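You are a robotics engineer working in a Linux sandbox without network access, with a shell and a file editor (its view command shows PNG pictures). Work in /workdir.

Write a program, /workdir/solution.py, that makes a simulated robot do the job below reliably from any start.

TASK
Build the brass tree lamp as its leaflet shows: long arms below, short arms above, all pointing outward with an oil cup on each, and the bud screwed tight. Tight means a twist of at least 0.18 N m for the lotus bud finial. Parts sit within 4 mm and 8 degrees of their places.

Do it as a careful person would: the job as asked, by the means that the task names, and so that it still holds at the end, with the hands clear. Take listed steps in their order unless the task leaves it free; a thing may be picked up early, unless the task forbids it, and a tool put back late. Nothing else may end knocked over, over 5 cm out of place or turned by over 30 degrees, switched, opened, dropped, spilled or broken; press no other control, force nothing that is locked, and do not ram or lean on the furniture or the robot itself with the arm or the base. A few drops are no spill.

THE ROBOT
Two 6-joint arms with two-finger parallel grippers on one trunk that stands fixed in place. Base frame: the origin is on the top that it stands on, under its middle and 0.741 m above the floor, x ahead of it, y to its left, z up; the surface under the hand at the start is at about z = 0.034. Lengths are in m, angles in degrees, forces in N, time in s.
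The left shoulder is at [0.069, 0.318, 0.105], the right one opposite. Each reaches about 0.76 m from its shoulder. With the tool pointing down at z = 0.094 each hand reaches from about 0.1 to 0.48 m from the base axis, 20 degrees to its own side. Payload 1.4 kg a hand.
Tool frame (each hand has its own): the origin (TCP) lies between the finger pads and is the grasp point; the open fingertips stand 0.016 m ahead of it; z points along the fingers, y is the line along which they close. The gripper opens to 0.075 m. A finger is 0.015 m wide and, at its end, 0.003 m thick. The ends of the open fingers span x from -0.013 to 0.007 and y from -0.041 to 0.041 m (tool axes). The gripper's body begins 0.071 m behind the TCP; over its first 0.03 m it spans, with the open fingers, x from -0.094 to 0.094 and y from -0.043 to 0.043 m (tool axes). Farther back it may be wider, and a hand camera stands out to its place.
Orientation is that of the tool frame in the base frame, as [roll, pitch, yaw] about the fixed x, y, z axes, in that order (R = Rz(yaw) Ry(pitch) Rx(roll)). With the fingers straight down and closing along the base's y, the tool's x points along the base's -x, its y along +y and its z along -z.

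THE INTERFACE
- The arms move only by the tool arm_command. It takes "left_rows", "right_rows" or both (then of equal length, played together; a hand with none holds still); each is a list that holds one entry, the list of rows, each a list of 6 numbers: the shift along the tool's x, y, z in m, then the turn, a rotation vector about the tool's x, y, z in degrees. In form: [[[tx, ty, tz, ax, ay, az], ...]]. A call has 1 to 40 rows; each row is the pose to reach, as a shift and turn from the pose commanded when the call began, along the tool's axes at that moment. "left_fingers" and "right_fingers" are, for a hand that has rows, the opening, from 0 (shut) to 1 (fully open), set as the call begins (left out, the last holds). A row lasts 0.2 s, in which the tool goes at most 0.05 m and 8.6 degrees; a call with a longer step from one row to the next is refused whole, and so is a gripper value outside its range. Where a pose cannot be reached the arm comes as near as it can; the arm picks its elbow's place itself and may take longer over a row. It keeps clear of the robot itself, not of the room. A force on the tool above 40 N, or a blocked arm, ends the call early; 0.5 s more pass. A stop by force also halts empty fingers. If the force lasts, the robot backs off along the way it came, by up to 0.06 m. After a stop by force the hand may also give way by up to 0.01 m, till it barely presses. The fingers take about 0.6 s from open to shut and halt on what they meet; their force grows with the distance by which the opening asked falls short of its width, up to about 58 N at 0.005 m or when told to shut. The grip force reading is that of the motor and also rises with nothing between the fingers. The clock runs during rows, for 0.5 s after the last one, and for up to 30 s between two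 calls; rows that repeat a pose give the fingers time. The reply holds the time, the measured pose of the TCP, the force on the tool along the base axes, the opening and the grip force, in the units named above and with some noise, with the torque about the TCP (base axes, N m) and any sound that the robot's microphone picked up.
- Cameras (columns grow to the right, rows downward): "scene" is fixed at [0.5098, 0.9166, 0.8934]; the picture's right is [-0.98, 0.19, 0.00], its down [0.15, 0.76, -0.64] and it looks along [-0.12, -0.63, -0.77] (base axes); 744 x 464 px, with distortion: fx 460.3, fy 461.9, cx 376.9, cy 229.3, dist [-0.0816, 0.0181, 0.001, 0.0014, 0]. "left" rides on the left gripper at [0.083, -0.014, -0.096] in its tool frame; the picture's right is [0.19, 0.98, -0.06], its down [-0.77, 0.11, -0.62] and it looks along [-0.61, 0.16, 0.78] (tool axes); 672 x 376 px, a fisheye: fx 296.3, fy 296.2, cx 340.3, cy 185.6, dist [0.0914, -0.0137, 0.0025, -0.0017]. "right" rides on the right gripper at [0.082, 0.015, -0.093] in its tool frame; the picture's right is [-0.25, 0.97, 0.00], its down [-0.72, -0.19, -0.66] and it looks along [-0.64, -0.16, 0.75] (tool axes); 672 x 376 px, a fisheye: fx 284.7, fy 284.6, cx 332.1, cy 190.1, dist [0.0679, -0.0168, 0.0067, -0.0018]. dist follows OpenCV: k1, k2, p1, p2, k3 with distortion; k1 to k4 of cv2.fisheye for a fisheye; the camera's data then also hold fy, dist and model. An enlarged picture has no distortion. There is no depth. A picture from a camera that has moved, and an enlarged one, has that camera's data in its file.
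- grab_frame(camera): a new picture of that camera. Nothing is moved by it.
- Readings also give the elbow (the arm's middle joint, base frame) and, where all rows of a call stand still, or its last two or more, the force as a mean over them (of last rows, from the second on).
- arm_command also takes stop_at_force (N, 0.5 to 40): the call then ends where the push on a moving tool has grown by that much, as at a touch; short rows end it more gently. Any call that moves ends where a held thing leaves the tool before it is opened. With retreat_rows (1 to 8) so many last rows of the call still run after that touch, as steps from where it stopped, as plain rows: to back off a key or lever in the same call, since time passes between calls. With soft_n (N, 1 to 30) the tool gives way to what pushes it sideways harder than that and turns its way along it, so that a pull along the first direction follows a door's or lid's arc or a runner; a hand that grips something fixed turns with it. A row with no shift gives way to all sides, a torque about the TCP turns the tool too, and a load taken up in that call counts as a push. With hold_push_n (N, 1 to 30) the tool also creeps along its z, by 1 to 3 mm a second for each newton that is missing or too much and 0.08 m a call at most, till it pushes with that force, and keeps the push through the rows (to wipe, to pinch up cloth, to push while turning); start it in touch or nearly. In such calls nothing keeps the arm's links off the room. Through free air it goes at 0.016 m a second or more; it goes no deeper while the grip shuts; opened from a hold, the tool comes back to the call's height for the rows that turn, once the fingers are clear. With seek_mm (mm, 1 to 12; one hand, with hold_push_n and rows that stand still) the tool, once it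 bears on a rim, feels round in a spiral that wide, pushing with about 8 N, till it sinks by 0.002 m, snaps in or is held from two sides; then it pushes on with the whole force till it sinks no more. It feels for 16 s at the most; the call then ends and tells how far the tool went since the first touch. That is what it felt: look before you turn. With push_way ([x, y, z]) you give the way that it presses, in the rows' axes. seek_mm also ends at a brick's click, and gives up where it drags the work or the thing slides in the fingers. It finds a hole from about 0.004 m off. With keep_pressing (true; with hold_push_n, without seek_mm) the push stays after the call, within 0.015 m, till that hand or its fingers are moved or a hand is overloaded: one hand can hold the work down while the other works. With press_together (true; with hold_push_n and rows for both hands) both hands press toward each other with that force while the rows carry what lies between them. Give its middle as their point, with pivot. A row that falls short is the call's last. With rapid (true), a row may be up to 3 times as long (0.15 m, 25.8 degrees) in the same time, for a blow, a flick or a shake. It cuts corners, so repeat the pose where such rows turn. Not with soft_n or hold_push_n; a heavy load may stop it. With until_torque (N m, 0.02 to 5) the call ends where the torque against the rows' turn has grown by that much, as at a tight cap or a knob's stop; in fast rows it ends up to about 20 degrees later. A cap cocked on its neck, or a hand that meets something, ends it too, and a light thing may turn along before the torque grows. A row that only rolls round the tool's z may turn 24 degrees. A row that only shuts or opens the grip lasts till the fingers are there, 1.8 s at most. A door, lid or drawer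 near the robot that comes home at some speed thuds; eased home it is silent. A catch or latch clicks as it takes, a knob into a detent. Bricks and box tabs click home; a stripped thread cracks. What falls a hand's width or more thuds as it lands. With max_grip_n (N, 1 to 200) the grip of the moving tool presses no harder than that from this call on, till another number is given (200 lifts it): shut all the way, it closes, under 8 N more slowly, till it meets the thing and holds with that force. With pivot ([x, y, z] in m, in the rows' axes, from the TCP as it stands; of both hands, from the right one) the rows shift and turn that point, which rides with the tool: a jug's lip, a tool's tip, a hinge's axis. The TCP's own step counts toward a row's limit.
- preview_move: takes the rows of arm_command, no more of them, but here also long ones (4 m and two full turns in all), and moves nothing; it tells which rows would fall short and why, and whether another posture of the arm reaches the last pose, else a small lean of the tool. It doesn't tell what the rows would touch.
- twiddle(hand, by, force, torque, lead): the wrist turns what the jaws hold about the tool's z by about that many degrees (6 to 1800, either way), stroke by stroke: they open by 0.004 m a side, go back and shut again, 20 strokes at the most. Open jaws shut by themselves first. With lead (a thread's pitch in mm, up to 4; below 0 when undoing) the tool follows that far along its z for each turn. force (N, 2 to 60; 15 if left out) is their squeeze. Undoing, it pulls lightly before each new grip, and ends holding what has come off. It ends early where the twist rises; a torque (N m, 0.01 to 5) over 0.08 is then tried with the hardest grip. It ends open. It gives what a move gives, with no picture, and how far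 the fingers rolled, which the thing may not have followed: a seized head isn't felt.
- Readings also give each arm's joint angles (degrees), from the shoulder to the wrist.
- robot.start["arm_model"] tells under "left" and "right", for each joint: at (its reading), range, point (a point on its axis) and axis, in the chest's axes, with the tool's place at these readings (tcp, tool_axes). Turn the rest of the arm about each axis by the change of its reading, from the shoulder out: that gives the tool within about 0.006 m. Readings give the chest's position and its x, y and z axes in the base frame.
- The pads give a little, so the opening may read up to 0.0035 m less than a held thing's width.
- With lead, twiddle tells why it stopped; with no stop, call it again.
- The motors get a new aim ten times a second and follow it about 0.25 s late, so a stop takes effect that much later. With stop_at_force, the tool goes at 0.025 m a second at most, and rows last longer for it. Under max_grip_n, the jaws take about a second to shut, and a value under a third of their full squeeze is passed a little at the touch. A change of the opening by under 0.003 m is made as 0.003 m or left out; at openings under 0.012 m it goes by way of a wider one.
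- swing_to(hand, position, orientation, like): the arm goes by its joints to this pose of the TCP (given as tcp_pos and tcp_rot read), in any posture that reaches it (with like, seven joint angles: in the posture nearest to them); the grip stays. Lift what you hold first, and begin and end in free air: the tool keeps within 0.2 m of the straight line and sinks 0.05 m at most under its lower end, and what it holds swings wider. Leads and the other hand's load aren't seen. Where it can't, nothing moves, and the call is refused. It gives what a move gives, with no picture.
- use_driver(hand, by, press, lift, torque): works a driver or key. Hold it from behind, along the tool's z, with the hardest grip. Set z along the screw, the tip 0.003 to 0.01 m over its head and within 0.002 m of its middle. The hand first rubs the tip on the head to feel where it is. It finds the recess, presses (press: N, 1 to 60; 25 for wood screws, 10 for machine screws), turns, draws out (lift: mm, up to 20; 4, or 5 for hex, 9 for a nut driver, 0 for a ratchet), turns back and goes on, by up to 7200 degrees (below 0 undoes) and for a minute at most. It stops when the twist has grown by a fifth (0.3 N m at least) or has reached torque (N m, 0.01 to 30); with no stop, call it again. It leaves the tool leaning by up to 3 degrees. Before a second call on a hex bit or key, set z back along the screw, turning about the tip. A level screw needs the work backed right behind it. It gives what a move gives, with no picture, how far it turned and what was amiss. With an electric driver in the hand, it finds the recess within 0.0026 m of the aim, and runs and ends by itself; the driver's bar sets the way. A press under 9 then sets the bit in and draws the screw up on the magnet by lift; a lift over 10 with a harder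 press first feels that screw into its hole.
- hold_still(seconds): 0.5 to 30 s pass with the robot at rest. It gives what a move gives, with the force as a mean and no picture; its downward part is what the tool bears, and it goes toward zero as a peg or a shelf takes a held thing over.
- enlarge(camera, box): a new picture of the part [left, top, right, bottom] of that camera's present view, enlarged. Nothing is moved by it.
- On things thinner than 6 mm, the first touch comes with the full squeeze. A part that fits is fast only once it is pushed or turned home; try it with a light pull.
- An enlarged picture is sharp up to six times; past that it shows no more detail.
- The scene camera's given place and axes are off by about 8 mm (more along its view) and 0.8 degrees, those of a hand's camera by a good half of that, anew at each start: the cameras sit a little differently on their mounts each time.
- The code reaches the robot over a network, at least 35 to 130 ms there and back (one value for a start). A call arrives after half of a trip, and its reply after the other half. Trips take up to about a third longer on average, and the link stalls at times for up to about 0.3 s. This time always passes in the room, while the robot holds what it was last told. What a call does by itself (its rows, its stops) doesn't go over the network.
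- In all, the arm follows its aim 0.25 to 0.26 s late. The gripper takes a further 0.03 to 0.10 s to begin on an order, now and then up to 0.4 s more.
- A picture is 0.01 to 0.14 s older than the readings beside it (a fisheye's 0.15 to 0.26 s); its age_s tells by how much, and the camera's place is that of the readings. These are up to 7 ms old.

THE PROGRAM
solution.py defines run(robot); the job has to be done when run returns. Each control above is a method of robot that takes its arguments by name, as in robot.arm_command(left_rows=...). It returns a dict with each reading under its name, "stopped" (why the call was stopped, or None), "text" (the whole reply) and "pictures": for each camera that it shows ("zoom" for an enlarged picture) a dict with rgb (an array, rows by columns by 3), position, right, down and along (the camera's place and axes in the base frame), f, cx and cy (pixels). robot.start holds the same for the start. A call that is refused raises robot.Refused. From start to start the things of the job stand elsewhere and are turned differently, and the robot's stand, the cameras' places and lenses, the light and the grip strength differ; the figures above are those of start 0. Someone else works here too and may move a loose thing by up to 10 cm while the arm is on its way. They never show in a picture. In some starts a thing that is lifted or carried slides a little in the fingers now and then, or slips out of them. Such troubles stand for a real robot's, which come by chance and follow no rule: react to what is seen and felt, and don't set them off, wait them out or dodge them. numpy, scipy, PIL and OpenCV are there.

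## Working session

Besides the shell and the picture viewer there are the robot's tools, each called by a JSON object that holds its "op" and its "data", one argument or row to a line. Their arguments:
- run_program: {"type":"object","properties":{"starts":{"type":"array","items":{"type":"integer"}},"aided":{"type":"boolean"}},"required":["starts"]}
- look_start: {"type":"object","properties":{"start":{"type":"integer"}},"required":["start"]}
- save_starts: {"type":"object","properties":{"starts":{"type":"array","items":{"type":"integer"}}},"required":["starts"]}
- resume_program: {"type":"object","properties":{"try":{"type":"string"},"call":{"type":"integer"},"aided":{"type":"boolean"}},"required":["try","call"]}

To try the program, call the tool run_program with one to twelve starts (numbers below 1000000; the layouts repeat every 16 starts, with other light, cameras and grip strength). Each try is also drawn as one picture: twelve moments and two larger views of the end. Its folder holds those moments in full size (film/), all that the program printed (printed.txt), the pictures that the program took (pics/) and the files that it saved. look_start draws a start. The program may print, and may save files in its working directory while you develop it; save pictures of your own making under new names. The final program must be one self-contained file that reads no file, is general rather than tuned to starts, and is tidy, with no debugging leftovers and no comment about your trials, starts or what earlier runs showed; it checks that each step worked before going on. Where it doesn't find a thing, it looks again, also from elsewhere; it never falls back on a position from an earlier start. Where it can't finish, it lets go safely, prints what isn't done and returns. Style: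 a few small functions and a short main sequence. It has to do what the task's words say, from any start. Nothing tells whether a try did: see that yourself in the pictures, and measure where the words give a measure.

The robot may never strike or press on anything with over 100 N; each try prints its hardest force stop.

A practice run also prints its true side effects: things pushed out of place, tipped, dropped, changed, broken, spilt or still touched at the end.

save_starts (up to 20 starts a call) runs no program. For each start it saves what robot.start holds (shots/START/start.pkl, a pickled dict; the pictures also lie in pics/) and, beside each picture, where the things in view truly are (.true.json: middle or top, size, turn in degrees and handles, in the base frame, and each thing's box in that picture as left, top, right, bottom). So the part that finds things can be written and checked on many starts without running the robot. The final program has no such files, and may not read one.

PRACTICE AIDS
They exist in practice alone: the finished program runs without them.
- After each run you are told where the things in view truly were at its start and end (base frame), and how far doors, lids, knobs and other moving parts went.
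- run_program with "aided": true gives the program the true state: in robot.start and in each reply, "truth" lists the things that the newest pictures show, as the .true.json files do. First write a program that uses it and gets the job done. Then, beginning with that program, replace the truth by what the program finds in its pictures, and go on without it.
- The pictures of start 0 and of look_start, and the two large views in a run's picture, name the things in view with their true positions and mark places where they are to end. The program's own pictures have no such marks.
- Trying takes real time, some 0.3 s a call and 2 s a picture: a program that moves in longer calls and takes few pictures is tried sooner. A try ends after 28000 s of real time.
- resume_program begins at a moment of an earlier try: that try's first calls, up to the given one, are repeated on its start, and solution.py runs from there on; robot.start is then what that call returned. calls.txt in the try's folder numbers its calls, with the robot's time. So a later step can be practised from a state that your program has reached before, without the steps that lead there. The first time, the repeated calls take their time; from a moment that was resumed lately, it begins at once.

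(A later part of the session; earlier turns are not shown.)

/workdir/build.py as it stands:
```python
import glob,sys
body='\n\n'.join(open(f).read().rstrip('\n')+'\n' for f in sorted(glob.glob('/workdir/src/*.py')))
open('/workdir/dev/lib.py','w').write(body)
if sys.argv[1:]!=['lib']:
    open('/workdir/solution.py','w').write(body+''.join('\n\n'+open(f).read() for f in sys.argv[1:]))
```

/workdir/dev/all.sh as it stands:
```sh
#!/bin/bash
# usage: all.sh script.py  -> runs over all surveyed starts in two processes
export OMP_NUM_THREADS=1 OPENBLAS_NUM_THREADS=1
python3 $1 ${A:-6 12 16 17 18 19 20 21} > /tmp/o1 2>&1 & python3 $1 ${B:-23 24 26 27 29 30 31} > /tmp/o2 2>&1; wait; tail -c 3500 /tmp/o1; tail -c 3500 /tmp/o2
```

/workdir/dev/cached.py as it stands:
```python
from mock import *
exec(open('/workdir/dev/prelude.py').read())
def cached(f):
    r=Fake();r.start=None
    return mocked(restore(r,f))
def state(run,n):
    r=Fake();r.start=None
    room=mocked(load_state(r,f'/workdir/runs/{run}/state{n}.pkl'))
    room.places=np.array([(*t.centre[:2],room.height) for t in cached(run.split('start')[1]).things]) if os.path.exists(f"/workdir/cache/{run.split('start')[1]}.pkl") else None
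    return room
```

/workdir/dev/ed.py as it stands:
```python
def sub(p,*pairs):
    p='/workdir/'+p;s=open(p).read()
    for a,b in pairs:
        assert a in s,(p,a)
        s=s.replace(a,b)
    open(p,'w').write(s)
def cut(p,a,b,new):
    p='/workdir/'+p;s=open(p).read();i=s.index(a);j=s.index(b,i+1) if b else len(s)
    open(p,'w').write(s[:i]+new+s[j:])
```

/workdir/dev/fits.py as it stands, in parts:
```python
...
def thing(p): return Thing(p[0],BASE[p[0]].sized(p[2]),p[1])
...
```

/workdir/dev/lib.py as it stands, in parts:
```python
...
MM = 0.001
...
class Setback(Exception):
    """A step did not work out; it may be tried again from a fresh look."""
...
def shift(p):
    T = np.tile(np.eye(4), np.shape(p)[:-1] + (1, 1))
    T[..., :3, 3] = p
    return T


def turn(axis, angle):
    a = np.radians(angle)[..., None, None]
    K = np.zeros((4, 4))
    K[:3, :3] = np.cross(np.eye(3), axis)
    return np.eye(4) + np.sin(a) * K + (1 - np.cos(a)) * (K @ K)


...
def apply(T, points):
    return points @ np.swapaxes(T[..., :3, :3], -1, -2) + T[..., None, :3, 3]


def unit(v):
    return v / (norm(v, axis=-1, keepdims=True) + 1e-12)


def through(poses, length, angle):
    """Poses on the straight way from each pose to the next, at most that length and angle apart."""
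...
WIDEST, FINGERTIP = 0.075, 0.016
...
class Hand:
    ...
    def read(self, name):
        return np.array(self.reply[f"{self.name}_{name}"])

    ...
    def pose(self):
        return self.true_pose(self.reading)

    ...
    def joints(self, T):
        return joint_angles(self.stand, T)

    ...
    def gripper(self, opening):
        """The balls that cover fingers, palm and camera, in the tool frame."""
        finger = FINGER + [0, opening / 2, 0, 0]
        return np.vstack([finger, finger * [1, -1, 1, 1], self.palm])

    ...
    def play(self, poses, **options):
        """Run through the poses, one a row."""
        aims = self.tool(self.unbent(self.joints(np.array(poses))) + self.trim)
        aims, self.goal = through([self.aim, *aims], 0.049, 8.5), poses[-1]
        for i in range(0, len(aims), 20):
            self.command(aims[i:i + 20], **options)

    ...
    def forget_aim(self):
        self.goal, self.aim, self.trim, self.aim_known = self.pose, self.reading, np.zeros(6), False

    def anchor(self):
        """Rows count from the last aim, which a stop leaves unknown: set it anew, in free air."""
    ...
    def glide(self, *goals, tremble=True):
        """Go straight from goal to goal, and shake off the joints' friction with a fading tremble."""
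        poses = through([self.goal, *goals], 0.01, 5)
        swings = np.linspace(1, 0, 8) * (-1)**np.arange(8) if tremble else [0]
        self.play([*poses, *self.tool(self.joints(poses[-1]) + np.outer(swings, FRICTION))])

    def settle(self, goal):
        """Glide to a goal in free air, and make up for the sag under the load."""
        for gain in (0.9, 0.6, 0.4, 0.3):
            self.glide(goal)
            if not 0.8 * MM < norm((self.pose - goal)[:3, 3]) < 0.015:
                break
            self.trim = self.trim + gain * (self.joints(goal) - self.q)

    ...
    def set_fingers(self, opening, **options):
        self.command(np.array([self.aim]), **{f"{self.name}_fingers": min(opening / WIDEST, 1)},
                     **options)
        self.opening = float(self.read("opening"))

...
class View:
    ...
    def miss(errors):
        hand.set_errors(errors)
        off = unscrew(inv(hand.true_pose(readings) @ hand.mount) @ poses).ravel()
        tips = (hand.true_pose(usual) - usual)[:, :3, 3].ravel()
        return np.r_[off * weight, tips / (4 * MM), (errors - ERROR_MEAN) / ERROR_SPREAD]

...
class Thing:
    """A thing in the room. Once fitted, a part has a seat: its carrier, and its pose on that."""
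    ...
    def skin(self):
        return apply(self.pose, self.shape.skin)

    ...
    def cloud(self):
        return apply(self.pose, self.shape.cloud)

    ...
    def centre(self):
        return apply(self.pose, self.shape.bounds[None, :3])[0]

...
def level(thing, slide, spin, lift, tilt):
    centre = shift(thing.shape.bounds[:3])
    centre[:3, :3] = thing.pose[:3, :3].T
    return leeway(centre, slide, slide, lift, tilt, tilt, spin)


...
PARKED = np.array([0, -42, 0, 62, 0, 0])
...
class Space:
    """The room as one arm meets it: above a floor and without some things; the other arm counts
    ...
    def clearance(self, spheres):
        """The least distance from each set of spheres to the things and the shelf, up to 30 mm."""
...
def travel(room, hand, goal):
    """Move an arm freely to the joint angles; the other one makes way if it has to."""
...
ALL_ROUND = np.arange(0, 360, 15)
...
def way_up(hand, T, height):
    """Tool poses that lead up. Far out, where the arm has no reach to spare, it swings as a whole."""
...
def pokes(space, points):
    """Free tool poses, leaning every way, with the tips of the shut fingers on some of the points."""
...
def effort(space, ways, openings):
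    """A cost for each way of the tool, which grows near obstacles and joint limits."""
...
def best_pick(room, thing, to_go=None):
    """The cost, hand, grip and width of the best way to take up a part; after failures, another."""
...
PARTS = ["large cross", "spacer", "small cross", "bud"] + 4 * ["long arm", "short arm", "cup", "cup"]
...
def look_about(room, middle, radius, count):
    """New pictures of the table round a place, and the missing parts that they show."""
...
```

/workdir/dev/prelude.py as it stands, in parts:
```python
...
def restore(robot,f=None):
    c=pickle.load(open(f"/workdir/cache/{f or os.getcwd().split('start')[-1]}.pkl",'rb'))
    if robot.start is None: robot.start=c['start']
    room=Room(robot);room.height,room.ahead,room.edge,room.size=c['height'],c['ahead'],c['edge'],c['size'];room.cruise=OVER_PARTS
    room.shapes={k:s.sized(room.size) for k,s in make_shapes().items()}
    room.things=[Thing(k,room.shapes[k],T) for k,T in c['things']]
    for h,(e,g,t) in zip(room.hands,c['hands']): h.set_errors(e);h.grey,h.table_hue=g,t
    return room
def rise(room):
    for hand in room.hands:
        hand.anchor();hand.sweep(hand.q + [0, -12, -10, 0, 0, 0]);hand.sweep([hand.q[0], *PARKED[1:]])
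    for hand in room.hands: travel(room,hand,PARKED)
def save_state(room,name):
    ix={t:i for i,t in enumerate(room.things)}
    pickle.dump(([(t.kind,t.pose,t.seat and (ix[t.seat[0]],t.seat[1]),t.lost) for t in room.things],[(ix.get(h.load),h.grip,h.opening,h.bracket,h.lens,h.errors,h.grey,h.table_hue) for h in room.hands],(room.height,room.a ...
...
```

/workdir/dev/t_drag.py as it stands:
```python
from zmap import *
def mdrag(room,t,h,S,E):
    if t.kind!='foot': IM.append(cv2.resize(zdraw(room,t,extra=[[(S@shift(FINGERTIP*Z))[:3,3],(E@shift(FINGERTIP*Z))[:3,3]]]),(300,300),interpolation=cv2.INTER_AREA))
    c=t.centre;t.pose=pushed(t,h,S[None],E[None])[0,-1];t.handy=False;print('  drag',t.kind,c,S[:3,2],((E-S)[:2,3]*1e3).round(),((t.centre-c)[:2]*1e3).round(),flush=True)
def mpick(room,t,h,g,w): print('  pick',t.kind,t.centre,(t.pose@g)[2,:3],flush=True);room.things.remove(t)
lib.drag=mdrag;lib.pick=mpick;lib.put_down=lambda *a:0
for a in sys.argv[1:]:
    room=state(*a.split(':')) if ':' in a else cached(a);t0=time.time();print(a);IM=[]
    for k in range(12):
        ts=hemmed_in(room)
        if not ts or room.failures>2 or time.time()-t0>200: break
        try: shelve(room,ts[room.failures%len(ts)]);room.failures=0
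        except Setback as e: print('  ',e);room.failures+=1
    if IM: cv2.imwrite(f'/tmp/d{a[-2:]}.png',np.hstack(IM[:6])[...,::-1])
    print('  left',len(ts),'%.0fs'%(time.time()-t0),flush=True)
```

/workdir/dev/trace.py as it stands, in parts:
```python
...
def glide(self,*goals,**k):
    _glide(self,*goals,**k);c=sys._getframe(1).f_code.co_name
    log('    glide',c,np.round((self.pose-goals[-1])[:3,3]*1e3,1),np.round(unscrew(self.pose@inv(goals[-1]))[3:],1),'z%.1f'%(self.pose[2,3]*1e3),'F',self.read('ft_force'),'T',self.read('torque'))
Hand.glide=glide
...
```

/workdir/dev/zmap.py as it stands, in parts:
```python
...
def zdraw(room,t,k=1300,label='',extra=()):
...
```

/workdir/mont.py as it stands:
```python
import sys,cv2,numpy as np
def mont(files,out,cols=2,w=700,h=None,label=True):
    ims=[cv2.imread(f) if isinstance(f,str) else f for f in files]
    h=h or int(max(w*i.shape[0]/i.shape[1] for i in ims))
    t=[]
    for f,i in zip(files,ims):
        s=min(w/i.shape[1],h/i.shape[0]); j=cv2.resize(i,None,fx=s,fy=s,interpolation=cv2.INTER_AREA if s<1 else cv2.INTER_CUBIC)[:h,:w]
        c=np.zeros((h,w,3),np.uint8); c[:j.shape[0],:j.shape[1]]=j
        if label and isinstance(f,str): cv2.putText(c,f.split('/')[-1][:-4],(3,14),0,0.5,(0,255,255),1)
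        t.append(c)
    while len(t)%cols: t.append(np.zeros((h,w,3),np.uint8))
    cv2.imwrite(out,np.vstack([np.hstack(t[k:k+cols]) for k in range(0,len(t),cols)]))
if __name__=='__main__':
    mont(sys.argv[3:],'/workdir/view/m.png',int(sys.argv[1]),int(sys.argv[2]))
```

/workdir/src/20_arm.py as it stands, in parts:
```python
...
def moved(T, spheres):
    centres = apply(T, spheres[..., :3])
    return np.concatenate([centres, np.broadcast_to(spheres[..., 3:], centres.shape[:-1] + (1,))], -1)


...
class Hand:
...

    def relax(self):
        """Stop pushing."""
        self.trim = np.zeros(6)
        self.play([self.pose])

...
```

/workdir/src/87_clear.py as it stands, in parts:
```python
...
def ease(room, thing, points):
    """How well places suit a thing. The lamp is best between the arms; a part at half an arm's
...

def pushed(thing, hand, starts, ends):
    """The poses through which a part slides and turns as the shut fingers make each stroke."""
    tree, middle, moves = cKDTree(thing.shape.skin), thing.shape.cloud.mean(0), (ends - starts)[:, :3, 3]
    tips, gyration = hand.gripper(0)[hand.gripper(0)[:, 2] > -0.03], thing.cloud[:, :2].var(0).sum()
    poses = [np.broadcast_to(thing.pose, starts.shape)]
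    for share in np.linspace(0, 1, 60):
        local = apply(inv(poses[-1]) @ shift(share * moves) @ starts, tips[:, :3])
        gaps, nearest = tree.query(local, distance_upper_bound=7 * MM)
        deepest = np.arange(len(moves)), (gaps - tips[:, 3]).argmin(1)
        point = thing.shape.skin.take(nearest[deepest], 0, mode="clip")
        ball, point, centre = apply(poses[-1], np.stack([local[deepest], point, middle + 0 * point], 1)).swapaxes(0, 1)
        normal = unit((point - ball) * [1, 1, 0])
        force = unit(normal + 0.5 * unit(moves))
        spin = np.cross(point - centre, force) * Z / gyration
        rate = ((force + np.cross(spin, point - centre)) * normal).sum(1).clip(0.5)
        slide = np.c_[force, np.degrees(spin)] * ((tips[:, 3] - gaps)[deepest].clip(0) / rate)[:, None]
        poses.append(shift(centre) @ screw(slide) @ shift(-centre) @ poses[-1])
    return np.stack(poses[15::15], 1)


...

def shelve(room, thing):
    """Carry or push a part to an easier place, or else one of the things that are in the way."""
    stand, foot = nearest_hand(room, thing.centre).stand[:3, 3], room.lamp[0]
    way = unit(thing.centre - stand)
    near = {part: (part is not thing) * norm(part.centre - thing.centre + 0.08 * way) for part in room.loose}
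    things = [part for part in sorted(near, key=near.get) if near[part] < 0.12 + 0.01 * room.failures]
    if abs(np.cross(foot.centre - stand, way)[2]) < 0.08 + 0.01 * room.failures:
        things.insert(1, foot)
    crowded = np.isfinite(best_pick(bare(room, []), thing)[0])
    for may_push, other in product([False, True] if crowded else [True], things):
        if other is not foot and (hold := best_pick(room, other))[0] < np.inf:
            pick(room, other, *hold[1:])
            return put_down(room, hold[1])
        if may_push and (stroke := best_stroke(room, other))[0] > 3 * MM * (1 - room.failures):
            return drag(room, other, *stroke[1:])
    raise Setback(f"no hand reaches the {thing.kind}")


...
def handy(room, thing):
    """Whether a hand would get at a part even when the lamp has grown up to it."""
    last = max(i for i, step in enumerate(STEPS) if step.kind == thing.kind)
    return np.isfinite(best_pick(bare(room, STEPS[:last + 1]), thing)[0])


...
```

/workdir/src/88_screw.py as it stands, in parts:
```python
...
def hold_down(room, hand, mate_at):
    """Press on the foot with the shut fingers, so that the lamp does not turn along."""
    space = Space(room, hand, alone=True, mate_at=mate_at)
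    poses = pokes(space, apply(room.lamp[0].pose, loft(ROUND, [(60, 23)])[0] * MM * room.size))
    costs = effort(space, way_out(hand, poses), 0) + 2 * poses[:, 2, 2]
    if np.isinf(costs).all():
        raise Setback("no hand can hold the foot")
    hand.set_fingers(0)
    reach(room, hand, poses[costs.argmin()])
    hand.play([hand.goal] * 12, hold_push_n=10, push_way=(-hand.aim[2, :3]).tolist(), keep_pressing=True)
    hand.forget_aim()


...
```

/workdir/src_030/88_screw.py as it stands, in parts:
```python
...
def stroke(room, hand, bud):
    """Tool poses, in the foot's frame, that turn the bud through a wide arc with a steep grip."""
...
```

View /tmp/d24.png

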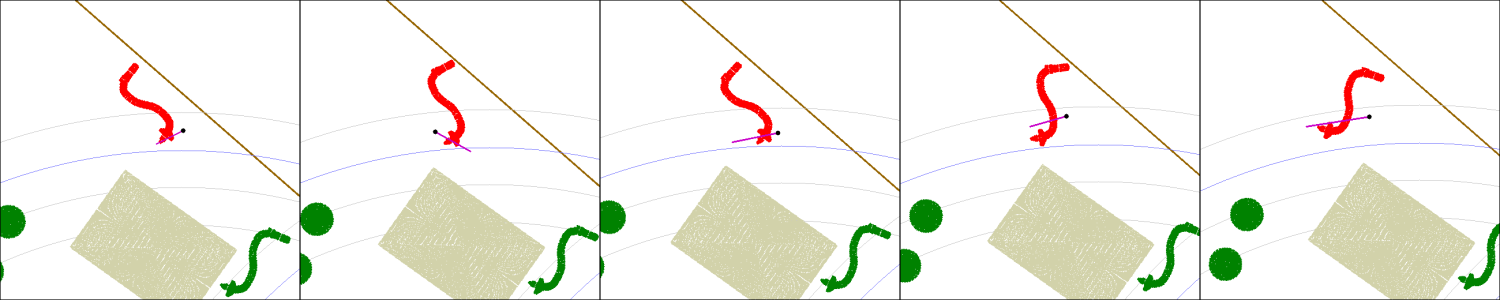

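```bash
cd /workdir/dev && export OMP_NUM_THREADS=1 && cat main_c.py; cat > main_q.py <<'E'
def tops(room,hand,thing,move,steep=(-.65,-.3),sel=None):
    space=Space(room,hand,-2*MM,alone=True);past=Space(room,hand,-2*MM,[thing],alone=True)
    pts=thing.cloud if sel is None else thing.cloud[sel(thing.shape.cloud/MM)]
    S=pokes(space,pts+6*MM*Z);S=S[(S[:,2,2]>steep[0])&(S[:,2,2]<steep[1])]
    ways=shift(np.array([[0,0,-4*MM],move/2-4*MM*Z,move-4*MM*Z]))@S[:,None]
    c=effort(past,np.concatenate([ways,way_up(hand,S,.05),way_up(hand,ways[:,-1],.05)],1),0);S=S[np.isfinite(c)];c=c[np.isfinite(c)]
    if not len(S): return None
    B=hand.gripper(0);B=B[B[:,2]>-.03];tree=cKDTree(thing.skin);worst=np.ones(len(S))
    for a in (X,Y,-X,-Y):
        n=np.full(len(S),-1.)
        for d in np.arange(10,0,-1):
            P=apply(shift(2.5*MM*a-d*MM*Z)@S,B[:,:3]);g,i=tree.query(P,distance_upper_bound=.008);g-=B[:,3];k=np.arange(len(S)),g.argmin(1)
            n=np.where(g[k]<.5*MM,unit(thing.skin.take(i[k],0,mode='clip')-P[k])@unit(.6*unit(move)-Z),n)
        worst=np.minimum(worst,n)
    i=(worst-.02*c).argmax();print(' cands',len(S),'worst',worst[i].round(2),'dir',S[i,:3,2],'y',S[i,:3,1],'at',(inv(thing.pose)@S[i]@[0,0,FINGERTIP,1])[:3]*1e3);return S[i]
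def rub(room,hand,thing,S,move,force):
    hand.set_fingers(0);travel(room,hand,hand.joints(way_up(hand,S,.05)[-1]));b=thing.pose
    sight(room,[hand],{thing:level(thing,2*MM,2,.6*MM,.5)});S=shift((thing.pose@inv(b)@S-S)[:3,3])@S;c=thing.centre;b=thing.pose
    hand.settle(S)
    hand.play([S]*10,hold_push_n=force,push_way=(-hand.aim[2,:3]).tolist(),keep_pressing=True);print('  down',(hand.pose-S)[:3,3]*1e3,hand.read('ft_force'),hand.reply['text'].split('\n')[-1][:200])
    hand.play(through([S,shift(move)@S],.004,5),hold_push_n=force,push_way=(-hand.aim[2,:3]).tolist());print('  end',(hand.pose-S)[:3,3]*1e3,hand.read('ft_force'),hand.reply['text'].split('\n')[-1][:200])
    m=(hand.pose-S)[:3,3]*[1,1,0];hand.forget_aim();hand.glide(way_up(hand,hand.pose,.05)[-1]);hand.anchor()
    thing.pose=shift(m/2)@b
    try: sight(room,[hand],{thing:level(thing,6*MM,6,.3*MM,.3)})
    except Setback:
        room.things.remove(thing);look_about(room,thing.centre,.2,4);thing.pose=room.things.pop().pose;room.things.append(thing)
    p=inv(b)@S@[0,0,FINGERTIP,1]
    print('  RESULT',thing.kind,force,'centre',(thing.centre-c)*1e3,'spot',((thing.pose-b)@p)[:3]*1e3,'q %.2f'%thing.quality,flush=True)
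def run(robot,room=None):
    t0=time.time()
    if not room: room=restore(robot);rise(room)
    L=room.hands[0];room.places=np.array([(*t.centre[:2],room.height) for t in room.things])
    at=lambda x,y:min(room.loose,key=lambda t:norm(t.centre[:2]-[x,y]))
    near,up,far,cross=at(.45,.44),at(.65,.35),at(.82,.34),at(.48,.35);tube=lambda p:(p[:,0]>15)&(p[:,0]<70)
    for t,d,f,steep,sel in ((near,.04,3,(-.75,-.3),tube),(near,-.04,6,(-1,-.8),tube),(cross,.03,3,(-.75,-.3),None),(up,0,0,0,0),*[(far,.035,3,(-1,0),None)]*5):
        if time.time()-t0>900: break
        try:
            if t is up: pick(room,t,*best_pick(room,t)[1:]);put_down(room,L);continue
            for a in (0,30,-30,55,-55):
                move=turn(Z,a)[:3,:3]@unit((L.stand[:3,3]-t.centre)*[1,1,0])*d;S=tops(room,L,t,move,steep,sel)
                if S is not None: print(t.kind,t.centre,move*1e3);rub(room,L,t,S,move,f);break
        except Setback as e: print(e)
E
timeout 500 python3 - <<'E'
from cached import *
exec(open('main_q.py').read())
room=cached(24);rise(room)
def sight(*a): pass
def pick(room,t,*a): room.things.remove(t)
def put_down(*a): pass
run(None,room)
E
```

```text
_run=run
def run(robot):
    global Room,first_look
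    room=restore(robot);things=room.things;Room=lambda r:room
    room.places=np.array([(*t.centre[:2],room.height) for t in things])
    rise(room)
    _run(robot)
 cands 59 worst 0.68 dir [ 0.48 -0.49 -0.73] y [-0.68  0.32 -0.66] at [35.68  7.62 21.05]
long arm [0.45 0.44 0.  ] [-37.76 -13.19   0.  ]
  down [-0.  0. -0.] [-0.1 -0.8  0.9] 
  end [-37.76 -13.19  -0.  ] [-0.1 -0.8  0.9] 
  RESULT long arm 3 centre [-18.88  -6.59   0.  ] spot [-18.88  -6.59   0.  ] q 0.00
 cands 422 worst 0.9 dir [ 0.03  0.17 -0.99] y [0.99 0.1  0.05] at [64.57  9.92  6.21]
long arm [0.43 0.43 0.  ] [37.76 13.19 -0.  ]
  down [-0. -0. -0.] [-0.1 -0.8  0.9] 
  end [37.76 13.19 -0.  ] [-0.1 -0.8  0.9] 
  RESULT long arm 6 centre [18.88  6.59  0.  ] spot [18.88  6.59  0.  ] q 0.00
 cands 84 worst 0.84 dir [ 0.83 -0.41 -0.37] y [ 0.4  -0.01  0.92] at [ -8.28 -18.2   28.3 ]
large cross [0.48 0.35 0.  ] [-29.8   -3.45   0.  ]
  down [-0.  0. -0.] [-0.1 -0.8  0.9] 
  end [-29.8   -3.45  -0.  ] [-0.1 -0.8  0.9] 
  RESULT large cross 3 centre [-14.9   -1.73   0.  ] spot [-14.9   -1.73   0.  ] q 0.00
 cands 75 worst 0.85 dir [ 0.75  0.29 -0.6 ] y [-0.64  0.1  -0.76] at [88.49 14.33 23.99]
long arm [0.82 0.34 0.  ] [-34.95  -1.92   0.  ]
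  down [ 0. -0. -0.] [-0.1 -0.8  0.9] 
  end [-34.95  -1.92  -0.  ] [-0.1 -0.8  0.9] 
  RESULT long arm 3 centre [-17.47  -0.96   0.  ] spot [-17.47  -0.96   0.  ] q 0.00
 cands 153 worst 0.98 dir [ 0.81  0.22 -0.54] y [-0.53 -0.13 -0.84] at [78.5   9.46  7.4 ]
long arm [0.8  0.34 0.  ] [-34.95  -1.92   0.  ]
  down [-0.  0.  0.] [-0.1 -0.8  0.9] 
  end [-34.95  -1.92  -0.  ] [-0.1 -0.8  0.9] 
  RESULT long arm 3 centre [-17.47  -0.96   0.  ] spot [-17.47  -0.96   0.  ] q 0.00
 cands 192 worst 0.96 dir [ 0.62  0.48 -0.61] y [-0.64 -0.13 -0.76] at [84.81 15.57 27.2 ]
long arm [0.78 0.34 0.  ] [-34.95  -1.92   0.  ]
  down [ 0.  0. -0.] [-0.1 -0.8  0.9] 
  end [-34.95  -1.92  -0.  ] [-0.1 -0.8  0.9] 
  RESULT long arm 3 centre [-17.47  -0.96   0.  ] spot [-17.47  -0.96   0.  ] q 0.00
 cands 67 worst 0.89 dir [ 0.72  0.19 -0.67] y [-0.69  0.05 -0.72] at [68.56  7.61  4.15]
long arm [0.77 0.34 0.  ] [-34.95  -1.92   0.  ]
  down [ 0. -0. -0.] [-0.1 -0.8  0.9] 
  end [-34.95  -1.92  -0.  ] [-0.1 -0.8  0.9] 
  RESULT long arm 3 centre [-17.47  -0.96   0.  ] spot [-17.47  -0.96   0.  ] q 0.00
 cands 2 worst 0.6 dir [ 0.8   0.29 -0.53] y [-0.61  0.42 -0.68] at [ 1.98 10.04 -6.72]
long arm [0.75 0.34 0.  ] [-34.95  -1.92   0.  ]
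  down [ 0. -0. -0.] [-0.1 -0.8  0.9] 
  end [-34.95  -1.92  -0.  ] [-0.1 -0.8  0.9] 
  RESULT long arm 3 centre [-17.47  -0.96   0.  ] spot [-17.47  -0.96   0.  ] q 0.00
```

```bash
cd /workdir && python3 build.py dev/prelude.py dev/trace.py dev/main_q.py
```

```text
(no output)
```

{"op": "run_program", "data": {
  "starts": [24],
  "aided": true
}}

```text
start 24: the program ran to its end; ended at 309 s after 125 calls; force stops 0; side effects: none; picture: runs/034_start24/film.png
truly, at the start (base frame, m): lamp foot middle [0.378, 0.232, 0.084], turned -116.0 degrees; large cross middle [0.48, 0.348, 0.002], turned 120.0 degrees; long lamp arm middle [0.817, 0.341, -0.001], turned -128.0 degrees; oil cup middle [0.187, 0.162, 0.007], turned 45.0 degrees; long lamp arm middle [0.643, 0.351, 0.026], turned -36.0 degrees; oil cup middle [0.42, 0.635, 0.007], turned 148.0 degrees; long lamp arm middle [0.45, 0.436, -0.001], turned -8.0 degrees; oil cup middle [0.595, 0.558, 0.007], turned 4.0 degrees; long lamp arm middle [0.605, 0.202, -0.001], turned 158.0 degrees; oil cup middle [0.661, 0.53, 0.007], turned 120.0 degrees; small cross middle [0.52, 0.156, 0.002], turned 75.0 degrees; short lamp arm middle [0.168, -0.163, -0.001], turned 144.0 degrees; oil cup middle [0.461, 0.104, 0.007], turned 81.0 degrees; short lamp arm middle [0.354, -0.148, -0.001], turned -89.0 degrees; oil cup middle [0.226, 0.243, 0.007], turned -168.0 degrees; short lamp arm middle [0.176, -0.042, -0.001], turned 125.0 degrees
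truly, at the end (base frame, m): lamp foot middle [0.378, 0.232, 0.084], turned -116.0 degrees; large cross middle [0.452, 0.339, 0.002], turned 129.0 degrees; long lamp arm middle [0.74, 0.348, -0.001], turned -136.0 degrees; oil cup middle [0.187, 0.162, 0.007], turned 45.0 degrees; long lamp arm middle [0.495, 0.609, -0.001], turned -18.0 degrees; oil cup middle [0.42, 0.635, 0.007], turned 148.0 degrees; long lamp arm middle [0.458, 0.432, -0.001], turned -3.0 degrees; oil cup middle [0.595, 0.558, 0.007], turned 4.0 degrees; long lamp arm middle [0.602, 0.196, -0.001], turned 165.0 degrees; oil cup middle [0.661, 0.53, 0.007], turned 120.0 degrees; small cross middle [0.52, 0.156, 0.002], turned 75.0 degrees; short lamp arm middle [0.168, -0.163, -0.001], turned 144.0 degrees; oil cup middle [0.461, 0.104, 0.007], turned 81.0 degrees; oil cup middle [0.226, 0.243, 0.007], turned -168.0 degrees; oil cup middle [0.103, 0.018, 0.007], turned 19.0 degrees; short lamp arm middle [0.511, -0.003, -0.001], turned 136.0 degrees
 end [-17.85  -1.1   -5.56] [ 1.8 -0.8  1.9] chest axes: [[1.0, 0.0, 0.0], [0.0, 1.0, 0.0], [0.0, 0.0, 1.0]]
  RESULT large cross 3 centre [-27.86  -9.62   0.46] spot [-28.58  -7.7    0.45] q 0.91
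the long arm is not where it should be
 cands 70 worst 0.8 dir [ 0.77  0.32 -0.55] y [-0.62  0.15 -0.77] at [88.61 13.24 23.14]
long arm [0.82 0.34 0.  ] [-34.95  -1.92   0.  ]
  down [ 3.53 -0.13 -4.75] [ 2.3 -0.3  2.6] chest axes: [[1.0, 0.0, 0.0001], [0.0, 1.0, 0.0], [-0.0001, 0.0, 1.0]]
  end [-25.73  -1.4   -5.51] [ 3.3 -0.4  3. ] chest axes: [[1.0, 0.0, 0.0001], [0.0, 1.0, 0.0], [-0.0001, 0.0, 1.0]]
  RESULT long arm 3 centre [-32.86  -2.6   -0.59] spot [-32.43  -3.23  -0.62] q 0.90
 cands 144 worst 0.9 dir [ 0.8   0.07 -0.59] y [0.58 0.13 0.8 ] at [80.34  9.91  8.88]
long arm [ 0.78  0.34 -0.  ] [-34.95  -1.78   0.  ]
  down [ 2.99  0.69 -6.24] [-0.5 -0.2  1.9] chest axes: [[1.0, 0.0, 0.0], [0.0, 1.0, 0.0], [0.0, 0.0, 1.0]]
  end [-25.37  -0.99  -6.45] [3.5 0.  3.6] chest axes: [[1.0, 0.0, 0.0001], [0.0, 1.0, 0.0], [-0.0001, 0.0, 1.0]]
  RESULT long arm 3 centre [-29.79  -1.33  -0.15] spot [-29.84  -1.32  -0.2 ] q 0.89
 cands 5 worst 0.87 dir [ 0.7   0.26 -0.66] y [-0.68  0.5  -0.53] at [68.43  9.45  5.82]
long arm [ 0.75  0.33 -0.  ] [-34.96  -1.62   0.  ]
  down [  0.28   0.18 -12.79] [-3.7  0.8  0.2] chest axes: [[1.0, 0.0, 0.0], [0.0, 1.0, 0.0], [0.0, 0.0, 1.0]]
  end [-23.65  -2.63 -13.16] [2.9 0.2 2.6] chest axes: [[1.0, 0.0, 0.0001], [0.0, 1.0, 0.0], [-0.0001, 0.0, 1.0]]
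  RESULT long arm 3 centre [-7.09 14.45  0.69] spot [-10.05  16.19   0.65] q 0.89
 cands 7 worst 0.76 dir [ 0.59  0.08 -0.8 ] y [ 0.77 -0.34  0.53] at [68.42  9.45  5.85]
long arm [ 0.74  0.34 -0.  ] [-29.12 -19.42   0.  ]
  down [  2.01  -0.3  -15.48] [ 1.3 -0.4  2.1] chest axes: [[1.0, 0.0, 0.0001], [0.0, 1.0, 0.0], [-0.0001, 0.0, 1.0]]
  end [-20.31 -18.24 -16.32] [ 4.8 -0.6  2.9] chest axes: [[1.0, 0.0, 0.0001], [0.0, 1.0, 0.0], [-0.0001, 0.0, 1.0]]
  RESULT long arm 3 centre [ 0.8  10.23 -0.27] spot [ 1.33  9.9  -0.21] q 0.89
 cands 2 worst 0.73 dir [ 0.76 -0.17 -0.63] y [ 0.6  -0.2   0.78] at [  1.95  10.04 -12.29]
long arm [ 0.74  0.35 -0.  ] [-29.02 -19.57   0.  ]
  down [ 3.92  0.2  -6.23] [ 1.3 -0.9  4.3] chest axes: [[1.0, 0.0, 0.0001], [0.0, 1.0, 0.0001], [-0.0001, -0.0001, 1.0]]
  end [-20.24 -16.57  -3.86] [4.2 1.8 5.4] chest axes: [[1.0, 0.0, 0.0001], [0.0, 1.0, 0.0001], [-0.0001, -0.0001, 1.0]]
  RESULT long arm 3 centre [2.1  3.48 0.14] spot [1.96 3.87 0.26] q 0.89
```

```bash
cd /workdir && head -16 runs/034_start24/printed.txt | cut -c1-110; grep -v TEXT runs/034_start24/log.txt | grep -A22 put_down | cut -c1-150
```

```text
 cands 59 worst 0.68 dir [ 0.48 -0.49 -0.73] y [-0.68  0.32 -0.66] at [35.68  7.62 21.05]
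long arm [0.45 0.44 0.  ] [-37.76 -13.19   0.  ]
  down [ 0.05 -2.24 -3.2 ] [-0.1 -0.1  4.4] chest axes: [[1.0, 0.0, 0.0], [0.0, 1.0, 0.0], [0.0, 0.0, 1.0]]
  end [-33.82 -16.47  -4.94] [2.5 1.4 2.6] chest axes: [[1.0, 0.0, 0.0001], [0.0, 1.0, 0.0001], [-0.0001, -0.0
  RESULT long arm 3 centre [-25.75 -15.88  -0.14] spot [-25.39 -16.33  -0.1 ] q 0.87
 cands 527 worst 0.95 dir [ 0.11  0.39 -0.92] y [0.75 0.57 0.33] at [70.17  7.61 12.17]
long arm [ 0.43  0.42 -0.  ] [37.93 12.69 -0.  ]
  down [ 1.91  4.05 -7.95] [-0.5 -0.8  5.6] chest axes: [[1.0, 0.0, 0.0001], [0.0, 1.0, 0.0001], [-0.0001, -0.
  end [34.02 16.79 -8.03] [-3.4 -0.7  7. ] chest axes: [[1.0, 0.0, 0.0001], [0.0, 1.0, 0.0001], [-0.0001, -0.0
  RESULT long arm 6 centre [34.68 12.15 -0.02] spot [34.82 13.06  0.02] q 0.81
 cands 69 worst 0.84 dir [ 0.75  0.03 -0.66] y [0.07 0.99 0.13] at [ -3.31 -13.15  28.3 ]
large cross [0.48 0.35 0.  ] [-29.8   -3.45   0.  ]
  down [ 6.67  1.68 -4.87] [-0.6 -0.3  2.1] chest axes: [[1.0, 0.0, 0.0], [0.0, 1.0, 0.0], [0.0, 0.0, 1.0]]
  end [-17.85  -1.1   -5.56] [ 1.8 -0.8  1.9] chest axes: [[1.0, 0.0, 0.0], [0.0, 1.0, 0.0], [0.0, 0.0, 1.0]]
  RESULT large cross 3 centre [-27.86  -9.62   0.46] spot [-28.58  -7.7    0.45] q 0.91
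the long arm is not where it should be
  96 put_down left
 107     glide settle [-0.6 -1.1 -2.3] [-0.3  0.5 -0.1] z57.3 F [-1.  -0.4  0. ] T [0.01 0.04 0.01]
 109     glide settle [ 0.3  0.4 -0.4] [-0.1  0.1 -0.1] z59.2 F [-0.3 -0.2 -0.3] T [-0.03  0.    0.02]
 112     glide reach [-0.6 -0.1 -0.7] [-0.1  0.   0.1] z45.8 F [ 0.3  0.1 -1. ] T [ 0.   -0.02  0.  ]
 113     fingers left 19.1 -> 19.2 0.0 F [-0.2 -0.3  0.2]
 115     glide let_go [1.3 1.2 1.6] [ 0.2 -0.5  0. ] z110.9 F [ 0.5  0.6 -0.7] T [-0.01 -0.02  0.01]
 116   fit10 long arm q0.10 [-0.7  3.2 -2.7] [ 1.7 -5.3  1.2]
 116   fit11 long arm q0.10 [ -7.4 -16.   -2.3] [-3.3 -2.4 31.5]
 116   fit12 long arm q0.16 [13.  -7.3  7.3] [18.7  4.7 16.3]
 116   fit13 long arm q0.15 [13.3 -5.6  6.7] [19.9  5.  15.4]
 117   fit14 long arm q0.05 [11.9 -4.3  5.4] [ 0.4  8.7 26.1]
 117   fit15 long arm q0.02 [-47.7   8.3 -10. ] [-17.9  -5.2  13.4]
 117 SETBACK the long arm is not where it should be
 120     fingers left 0.0 -> 0.0 38.5 F [ 0.2 -0.4  0. ]
 127   fit16 long arm q0.89 [-2.5 -1.9 -3. ] [0.3 0.6 0.2]
 129     glide settle [-0.4  0.1  0.8] [-0.1 -0.2  0.1] z24.0 F [1.8 1.  0.6] T [ 0.   -0.03  0.05]
 131     glide settle [ 1.8 -0.1  2.1] [ 0.  -0.3 -0.2] z25.3 F [-0.7  0.3 -0.2] T [ 0.01 -0.04 -0.01]
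 132     glide settle [0.2 0.3 0.4] [0.  0.2 0.1] z23.6 F [-0.7 -0.1  0.3] T [ 0.01 -0.02  0.02]
 141     glide rub [ -6.7  -0.6 -14.1] [ 0.2  4.1 -0.2] z53.6 F [1.3 0.5 0.5] T [ 0.02  0.   -0.02]
 142   fit17 long arm q0.90 [-20.5  -1.3  -0.6] [0.1 0.1 1. ]
 150     fingers left 0.0 -> 0.0 39.4 F [-1.  -0.5 -0.3]
 157   fit18 long arm q0.85 [-0.9 -3.8  0.4] [-0.1 -0.2 -0.5]
 159     glide settle [-0.3  0.5 -1.3] [ 0.   0.3 -0.1] z17.3 F [ 2.3 -1.3  0.4] T [0.   0.01 0.01]
```

```bash
cd /workdir/dev && export OMP_NUM_THREADS=1 && cp ../src/87_clear.py ../dev/87_clear_push.txt && python3 - <<'E'
from ed import *
cut('src/87_clear.py','def pushed(','def shelve(','''def touches(thing, hand, poses):
    """The way in which the shut fingers bear on a thing when lowered from each pose; 0 if they miss."""
    tips, skin = hand.gripper(0)[hand.gripper(0)[:, 2] > -0.03], thing.skin
    tree, normals = cKDTree(skin), np.zeros((len(poses), 3))
    for depth in np.arange(9, 0, -1) * MM:
        centres = apply(poses, tips[:, :3]) - depth * Z
        gaps, nearest = tree.query(centres, distance_upper_bound=8 * MM)
        closest = np.arange(len(poses)), (gaps - tips[:, 3]).argmin(1)
        met = (gaps - tips[:, 3])[closest] < 0.5 * MM
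        normals[met] = unit(skin[nearest[closest][met]] - centres[closest][met])
    return normals


def strokes(room, hand, thing, moves):
    """For each move of a thing, how surely a fingertip on it makes it, and from which tool pose."""
    space, past = (Space(room, hand, -2 * MM, without, alone=True) for without in ([], [thing]))
    starts = pokes(space, thing.cloud[thing.cloud[:, 2] < thing.cloud[:, 2].min() + 0.035] + 6 * MM * Z)
    starts = starts[np.isfinite(effort(space, way_up(hand, starts, 0.05), 0))]
    normals = np.array([touches(thing, hand, shift(3.5 * MM * way) @ starts) for way in (X, Y, -X, -Y)])
    for move in moves:
        sure = np.interp(normals @ unit(0.6 * unit(move) - Z), [0.5, 0.9], [0.3, 1]).prod(0)
        best = np.argsort(-sure)[:60]
        ways = shift(np.outer([1, 0.5, 0], move) - 5 * MM * Z) @ starts[best, None]
        costs = effort(past, np.concatenate([ways, way_up(hand, ways[:, 0], 0.05)], 1), 0)
        yield max(zip(sure[best] / (1 + costs / 20), starts[best]), key=first, default=(0, None))


def best_stroke(room, thing):
    """The likely gain in ease, the hand, the tool's start and the move of the best stroke."""
    moves = np.vstack([length * turn(Z, ALL_ROUND)[:, :3, 0] for length in (0.025, 0.05, 0.08, 0.12)])
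    paths = shift(moves[:, None] * np.linspace(0.125, 1, 8)[:, None]) @ thing.pose
    gaps = Space(room, room.hands[0], without=[thing]).clearance(moved(paths, thing.shape.balls))
    gains = (gaps.min(1) > 0) * (ease(room, thing, thing.centre + moves) - ease(room, thing, thing.centre)
                                 + gaps[:, -1] - 0.02 + 0.01 * room.failures)
    best = np.argsort(-gains)[:min(20, np.sum(gains > 0))]
    for i in best[:8 * (thing.kind in PARTS)]:
        gains[i] += 0.05 * handy(room, Thing(thing.kind, thing.shape, paths[i, -1]))
    return max(((sure * gains[i], hand, start, moves[i]) for hand in room.hands
                for i, (sure, start) in zip(best, strokes(room, hand, thing, moves[best]))), key=first, default=[0])


def drag(room, thing, hand, start, move):
    """Press a fingertip on the thing and draw it over the table."""
    travel(room, hand.mate, PARKED)
    hand.set_fingers(0)
    travel(room, hand, hand.joints(way_up(hand, start, 0.05)[-1]))
    spot = inv(thing.pose) @ start
    sight(room, [hand], {thing: level(thing, 2 * MM, 2, 0.6 * MM, 0.5)})
    if norm(off := (thing.pose @ spot - start)[:3, 3]) > 8 * MM:
        raise Setback(f"the {thing.kind} has moved")
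    hand.settle(start := shift(off) @ start)
    try:
        for poses in ([start] * 10, through([start, shift(move) @ start], 4 * MM, 5)):
            hand.press(poses, 8 if thing.kind == "foot" else 3)
    finally:
        for part in room.lamp if thing.kind == "foot" else [thing]:
            part.pose, part.lost = shift((hand.pose - start)[:3, 3] * [1, 1, 0]) @ part.pose, part is thing
        hand.forget_aim()
        hand.glide(way_up(hand, hand.pose, 0.06)[-1])


''')
sub('src/87_clear.py',('[0] > 3 * MM * (1 - room.failures):','[0] > MM:'))
sub('src/20_arm.py',('''    def relax(self):''','''    def press(self, poses, force):
        """Run through the poses while bearing down, and go on bearing down."""
        self.play(poses, hold_push_n=force, push_way=(-self.aim[2, :3]).tolist(), keep_pressing=True)

    def relax(self):'''))
sub('src/88_screw.py',('''    hand.play([hand.goal] * 12, hold_push_n=10, push_way=(-hand.aim[2, :3]).tolist(), keep_pressing=True)
''','''    hand.press([hand.goal] * 12, 10)
'''))
cut('dev/t_drag.py','def mdrag','def mpick','''def mdrag(room,t,h,S,m):
    print('  drag',t.kind,t.centre,S[:3,2],(m[:2]*1e3).round(),'at',(inv(t.pose)@S@[0,0,FINGERTIP,1]*1e3).round()[:3],flush=True);t.pose=shift(m)@t.pose;t.handy=False
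''')
E
cd ..; python3 build.py lib; cd dev;A="24 6 23 16" B="19 18 29 31" timeout 570 ./all.sh t_drag.py
```

```text
24
  drag long arm [0.82 0.34 0.  ] [ 0.81  0.08 -0.58] [-104.  -60.] at [93. 14. 29.]
  pick bud [0.27 0.32 0.01] [-0.31  0.   -0.95]
  left 0 17s
6
  pick cup [0.57 0.56 0.01] [-0.77  0.   -0.63]
  drag cup [0.74 0.46 0.01] [ 0.89  0.2  -0.41] [-120.    0.] at [ 6.  9. 37.]
  pick cup [0.62 0.46 0.01] [-0.66  0.   -0.75]
  drag long arm [0.82 0.43 0.  ] [ 0.88  0.27 -0.39] [-116.   31.] at [84. 16. 29.]
  left 0 30s
23
  drag long arm [ 0.69  0.51 -0.  ] [ 0.7   0.13 -0.7 ] [-120.    0.] at [80. 14. 24.]
  pick short arm [ 0.56  0.04 -0.  ] [-0.73  0.1  -0.68]
  pick long arm [ 0.56  0.25 -0.  ] [-0.59  0.05 -0.81]
  drag long arm [ 0.75  0.25 -0.  ] [ 0.57 -0.12 -0.81] [-24.  -6.] at [64.  8. 11.]
  drag long arm [ 0.72  0.25 -0.  ] [ 0.58 -0.43 -0.7 ] [-25. -43.] at [41.  8. 17.]
  drag foot [0.41 0.21 0.08] [ 0.31 -0.61 -0.73] [  31. -116.] at [-48.  11.  25.]
  pick cup [0.61 0.14 0.01] [-0.77  0.01 -0.63]
   no hand reaches the long arm
   no hand reaches the long arm
   no hand reaches the long arm
  left 1 58s
16
  drag long arm [0.74 0.25 0.01] [ 0.6   0.02 -0.8 ] [-77. -21.] at [77.  9. 16.]
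  left 0 23s
19
  pick cup [0.55 0.53 0.01] [-0.66  0.01 -0.75]
  drag long arm [0.66 0.54 0.01] [ 0.76 -0.13 -0.63] [-116.  -31.] at [76. 12. 27.]
  drag long arm [0.72 0.45 0.01] [ 0.8  -0.   -0.61] [-120.    0.] at [ 5. -9.  2.]
  pick cup [0.77 0.25 0.01] [-0.68 -0.53 -0.51]
  left 0 32s
18
  pick short arm [ 0.51  0.12 -0.  ] [-0.43 -0.09 -0.9 ]
  drag long arm [0.75 0.38 0.  ] [ 0.7   0.13 -0.7 ] [-85.  85.] at [57.  9.  6.]
  left 0 21s
29
  drag large cross [0.73 0.47 0.01] [ 0.79  0.09 -0.61] [-120.    0.] at [  6. -18.  28.]
  left 0 21s
31
  drag long arm [0.71 0.55 0.01] [ 0.63  0.37 -0.68] [-85. -85.] at [91.  8. 12.]
  drag foot [0.41 0.2  0.09] [ 0.55 -0.14 -0.82] [ 13. -48.] at [-30.   8.  35.]
  pick short arm [ 0.19 -0.13  0.  ] [-0.37 -0.02 -0.93]
  pick cup [ 0.3  -0.18  0.01] [-0.78  0.   -0.63]
   no hand reaches the short arm
   no hand reaches the short arm
  drag foot [0.43 0.15 0.09] [ 0.28  0.66 -0.7 ] [18. 18.] at [ -4. -37.  33.]
  drag foot [0.44 0.17 0.09] [ 0.32 -0.51 -0.8 ] [-18. -18.] at [-5. 40. 32.]
   no hand reaches the short arm
   no hand reaches the short arm
  drag foot [0.43 0.15 0.09] [ 0.42 -0.15 -0.9 ] [18. 18.] at [-35. -17.  33.]
  drag foot [0.44 0.17 0.09] [ 0.24 -0.24 -0.94] [-18. -18.] at [-5. 40. 32.]
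  left 1 104s
```

```bash
cd /workdir/dev && export OMP_NUM_THREADS=1 && python3 - <<'E'
from ed import *
sub('dev/t_drag.py',("    if IM: cv2.imwrite(f'/tmp/d{a[-2:]}.png',np.hstack(IM[:6])[...,::-1])","    if ts: cv2.imwrite(f'/tmp/d{a[-2:]}.png',zdraw(room,ts[0],k=900)[...,::-1]);save_state(room,f'/tmp/d{a[-2:]}.pkl');print(ts[0].centre,ts[0].pose[2,:3])"),('range(12)','range(9)'))
E
A="23" B="31" timeout 570 ./all.sh t_drag.py | grep -v "^  "; cd ..; python3 mont.py 2 520 /tmp/d23.png /tmp/d31.png
```

```text
23
[ 0.7  0.2 -0. ] [0.05 1.   0.04]
31
[ 0.28 -0.04  0.01] [ 0.08 -1.    0.03]
```

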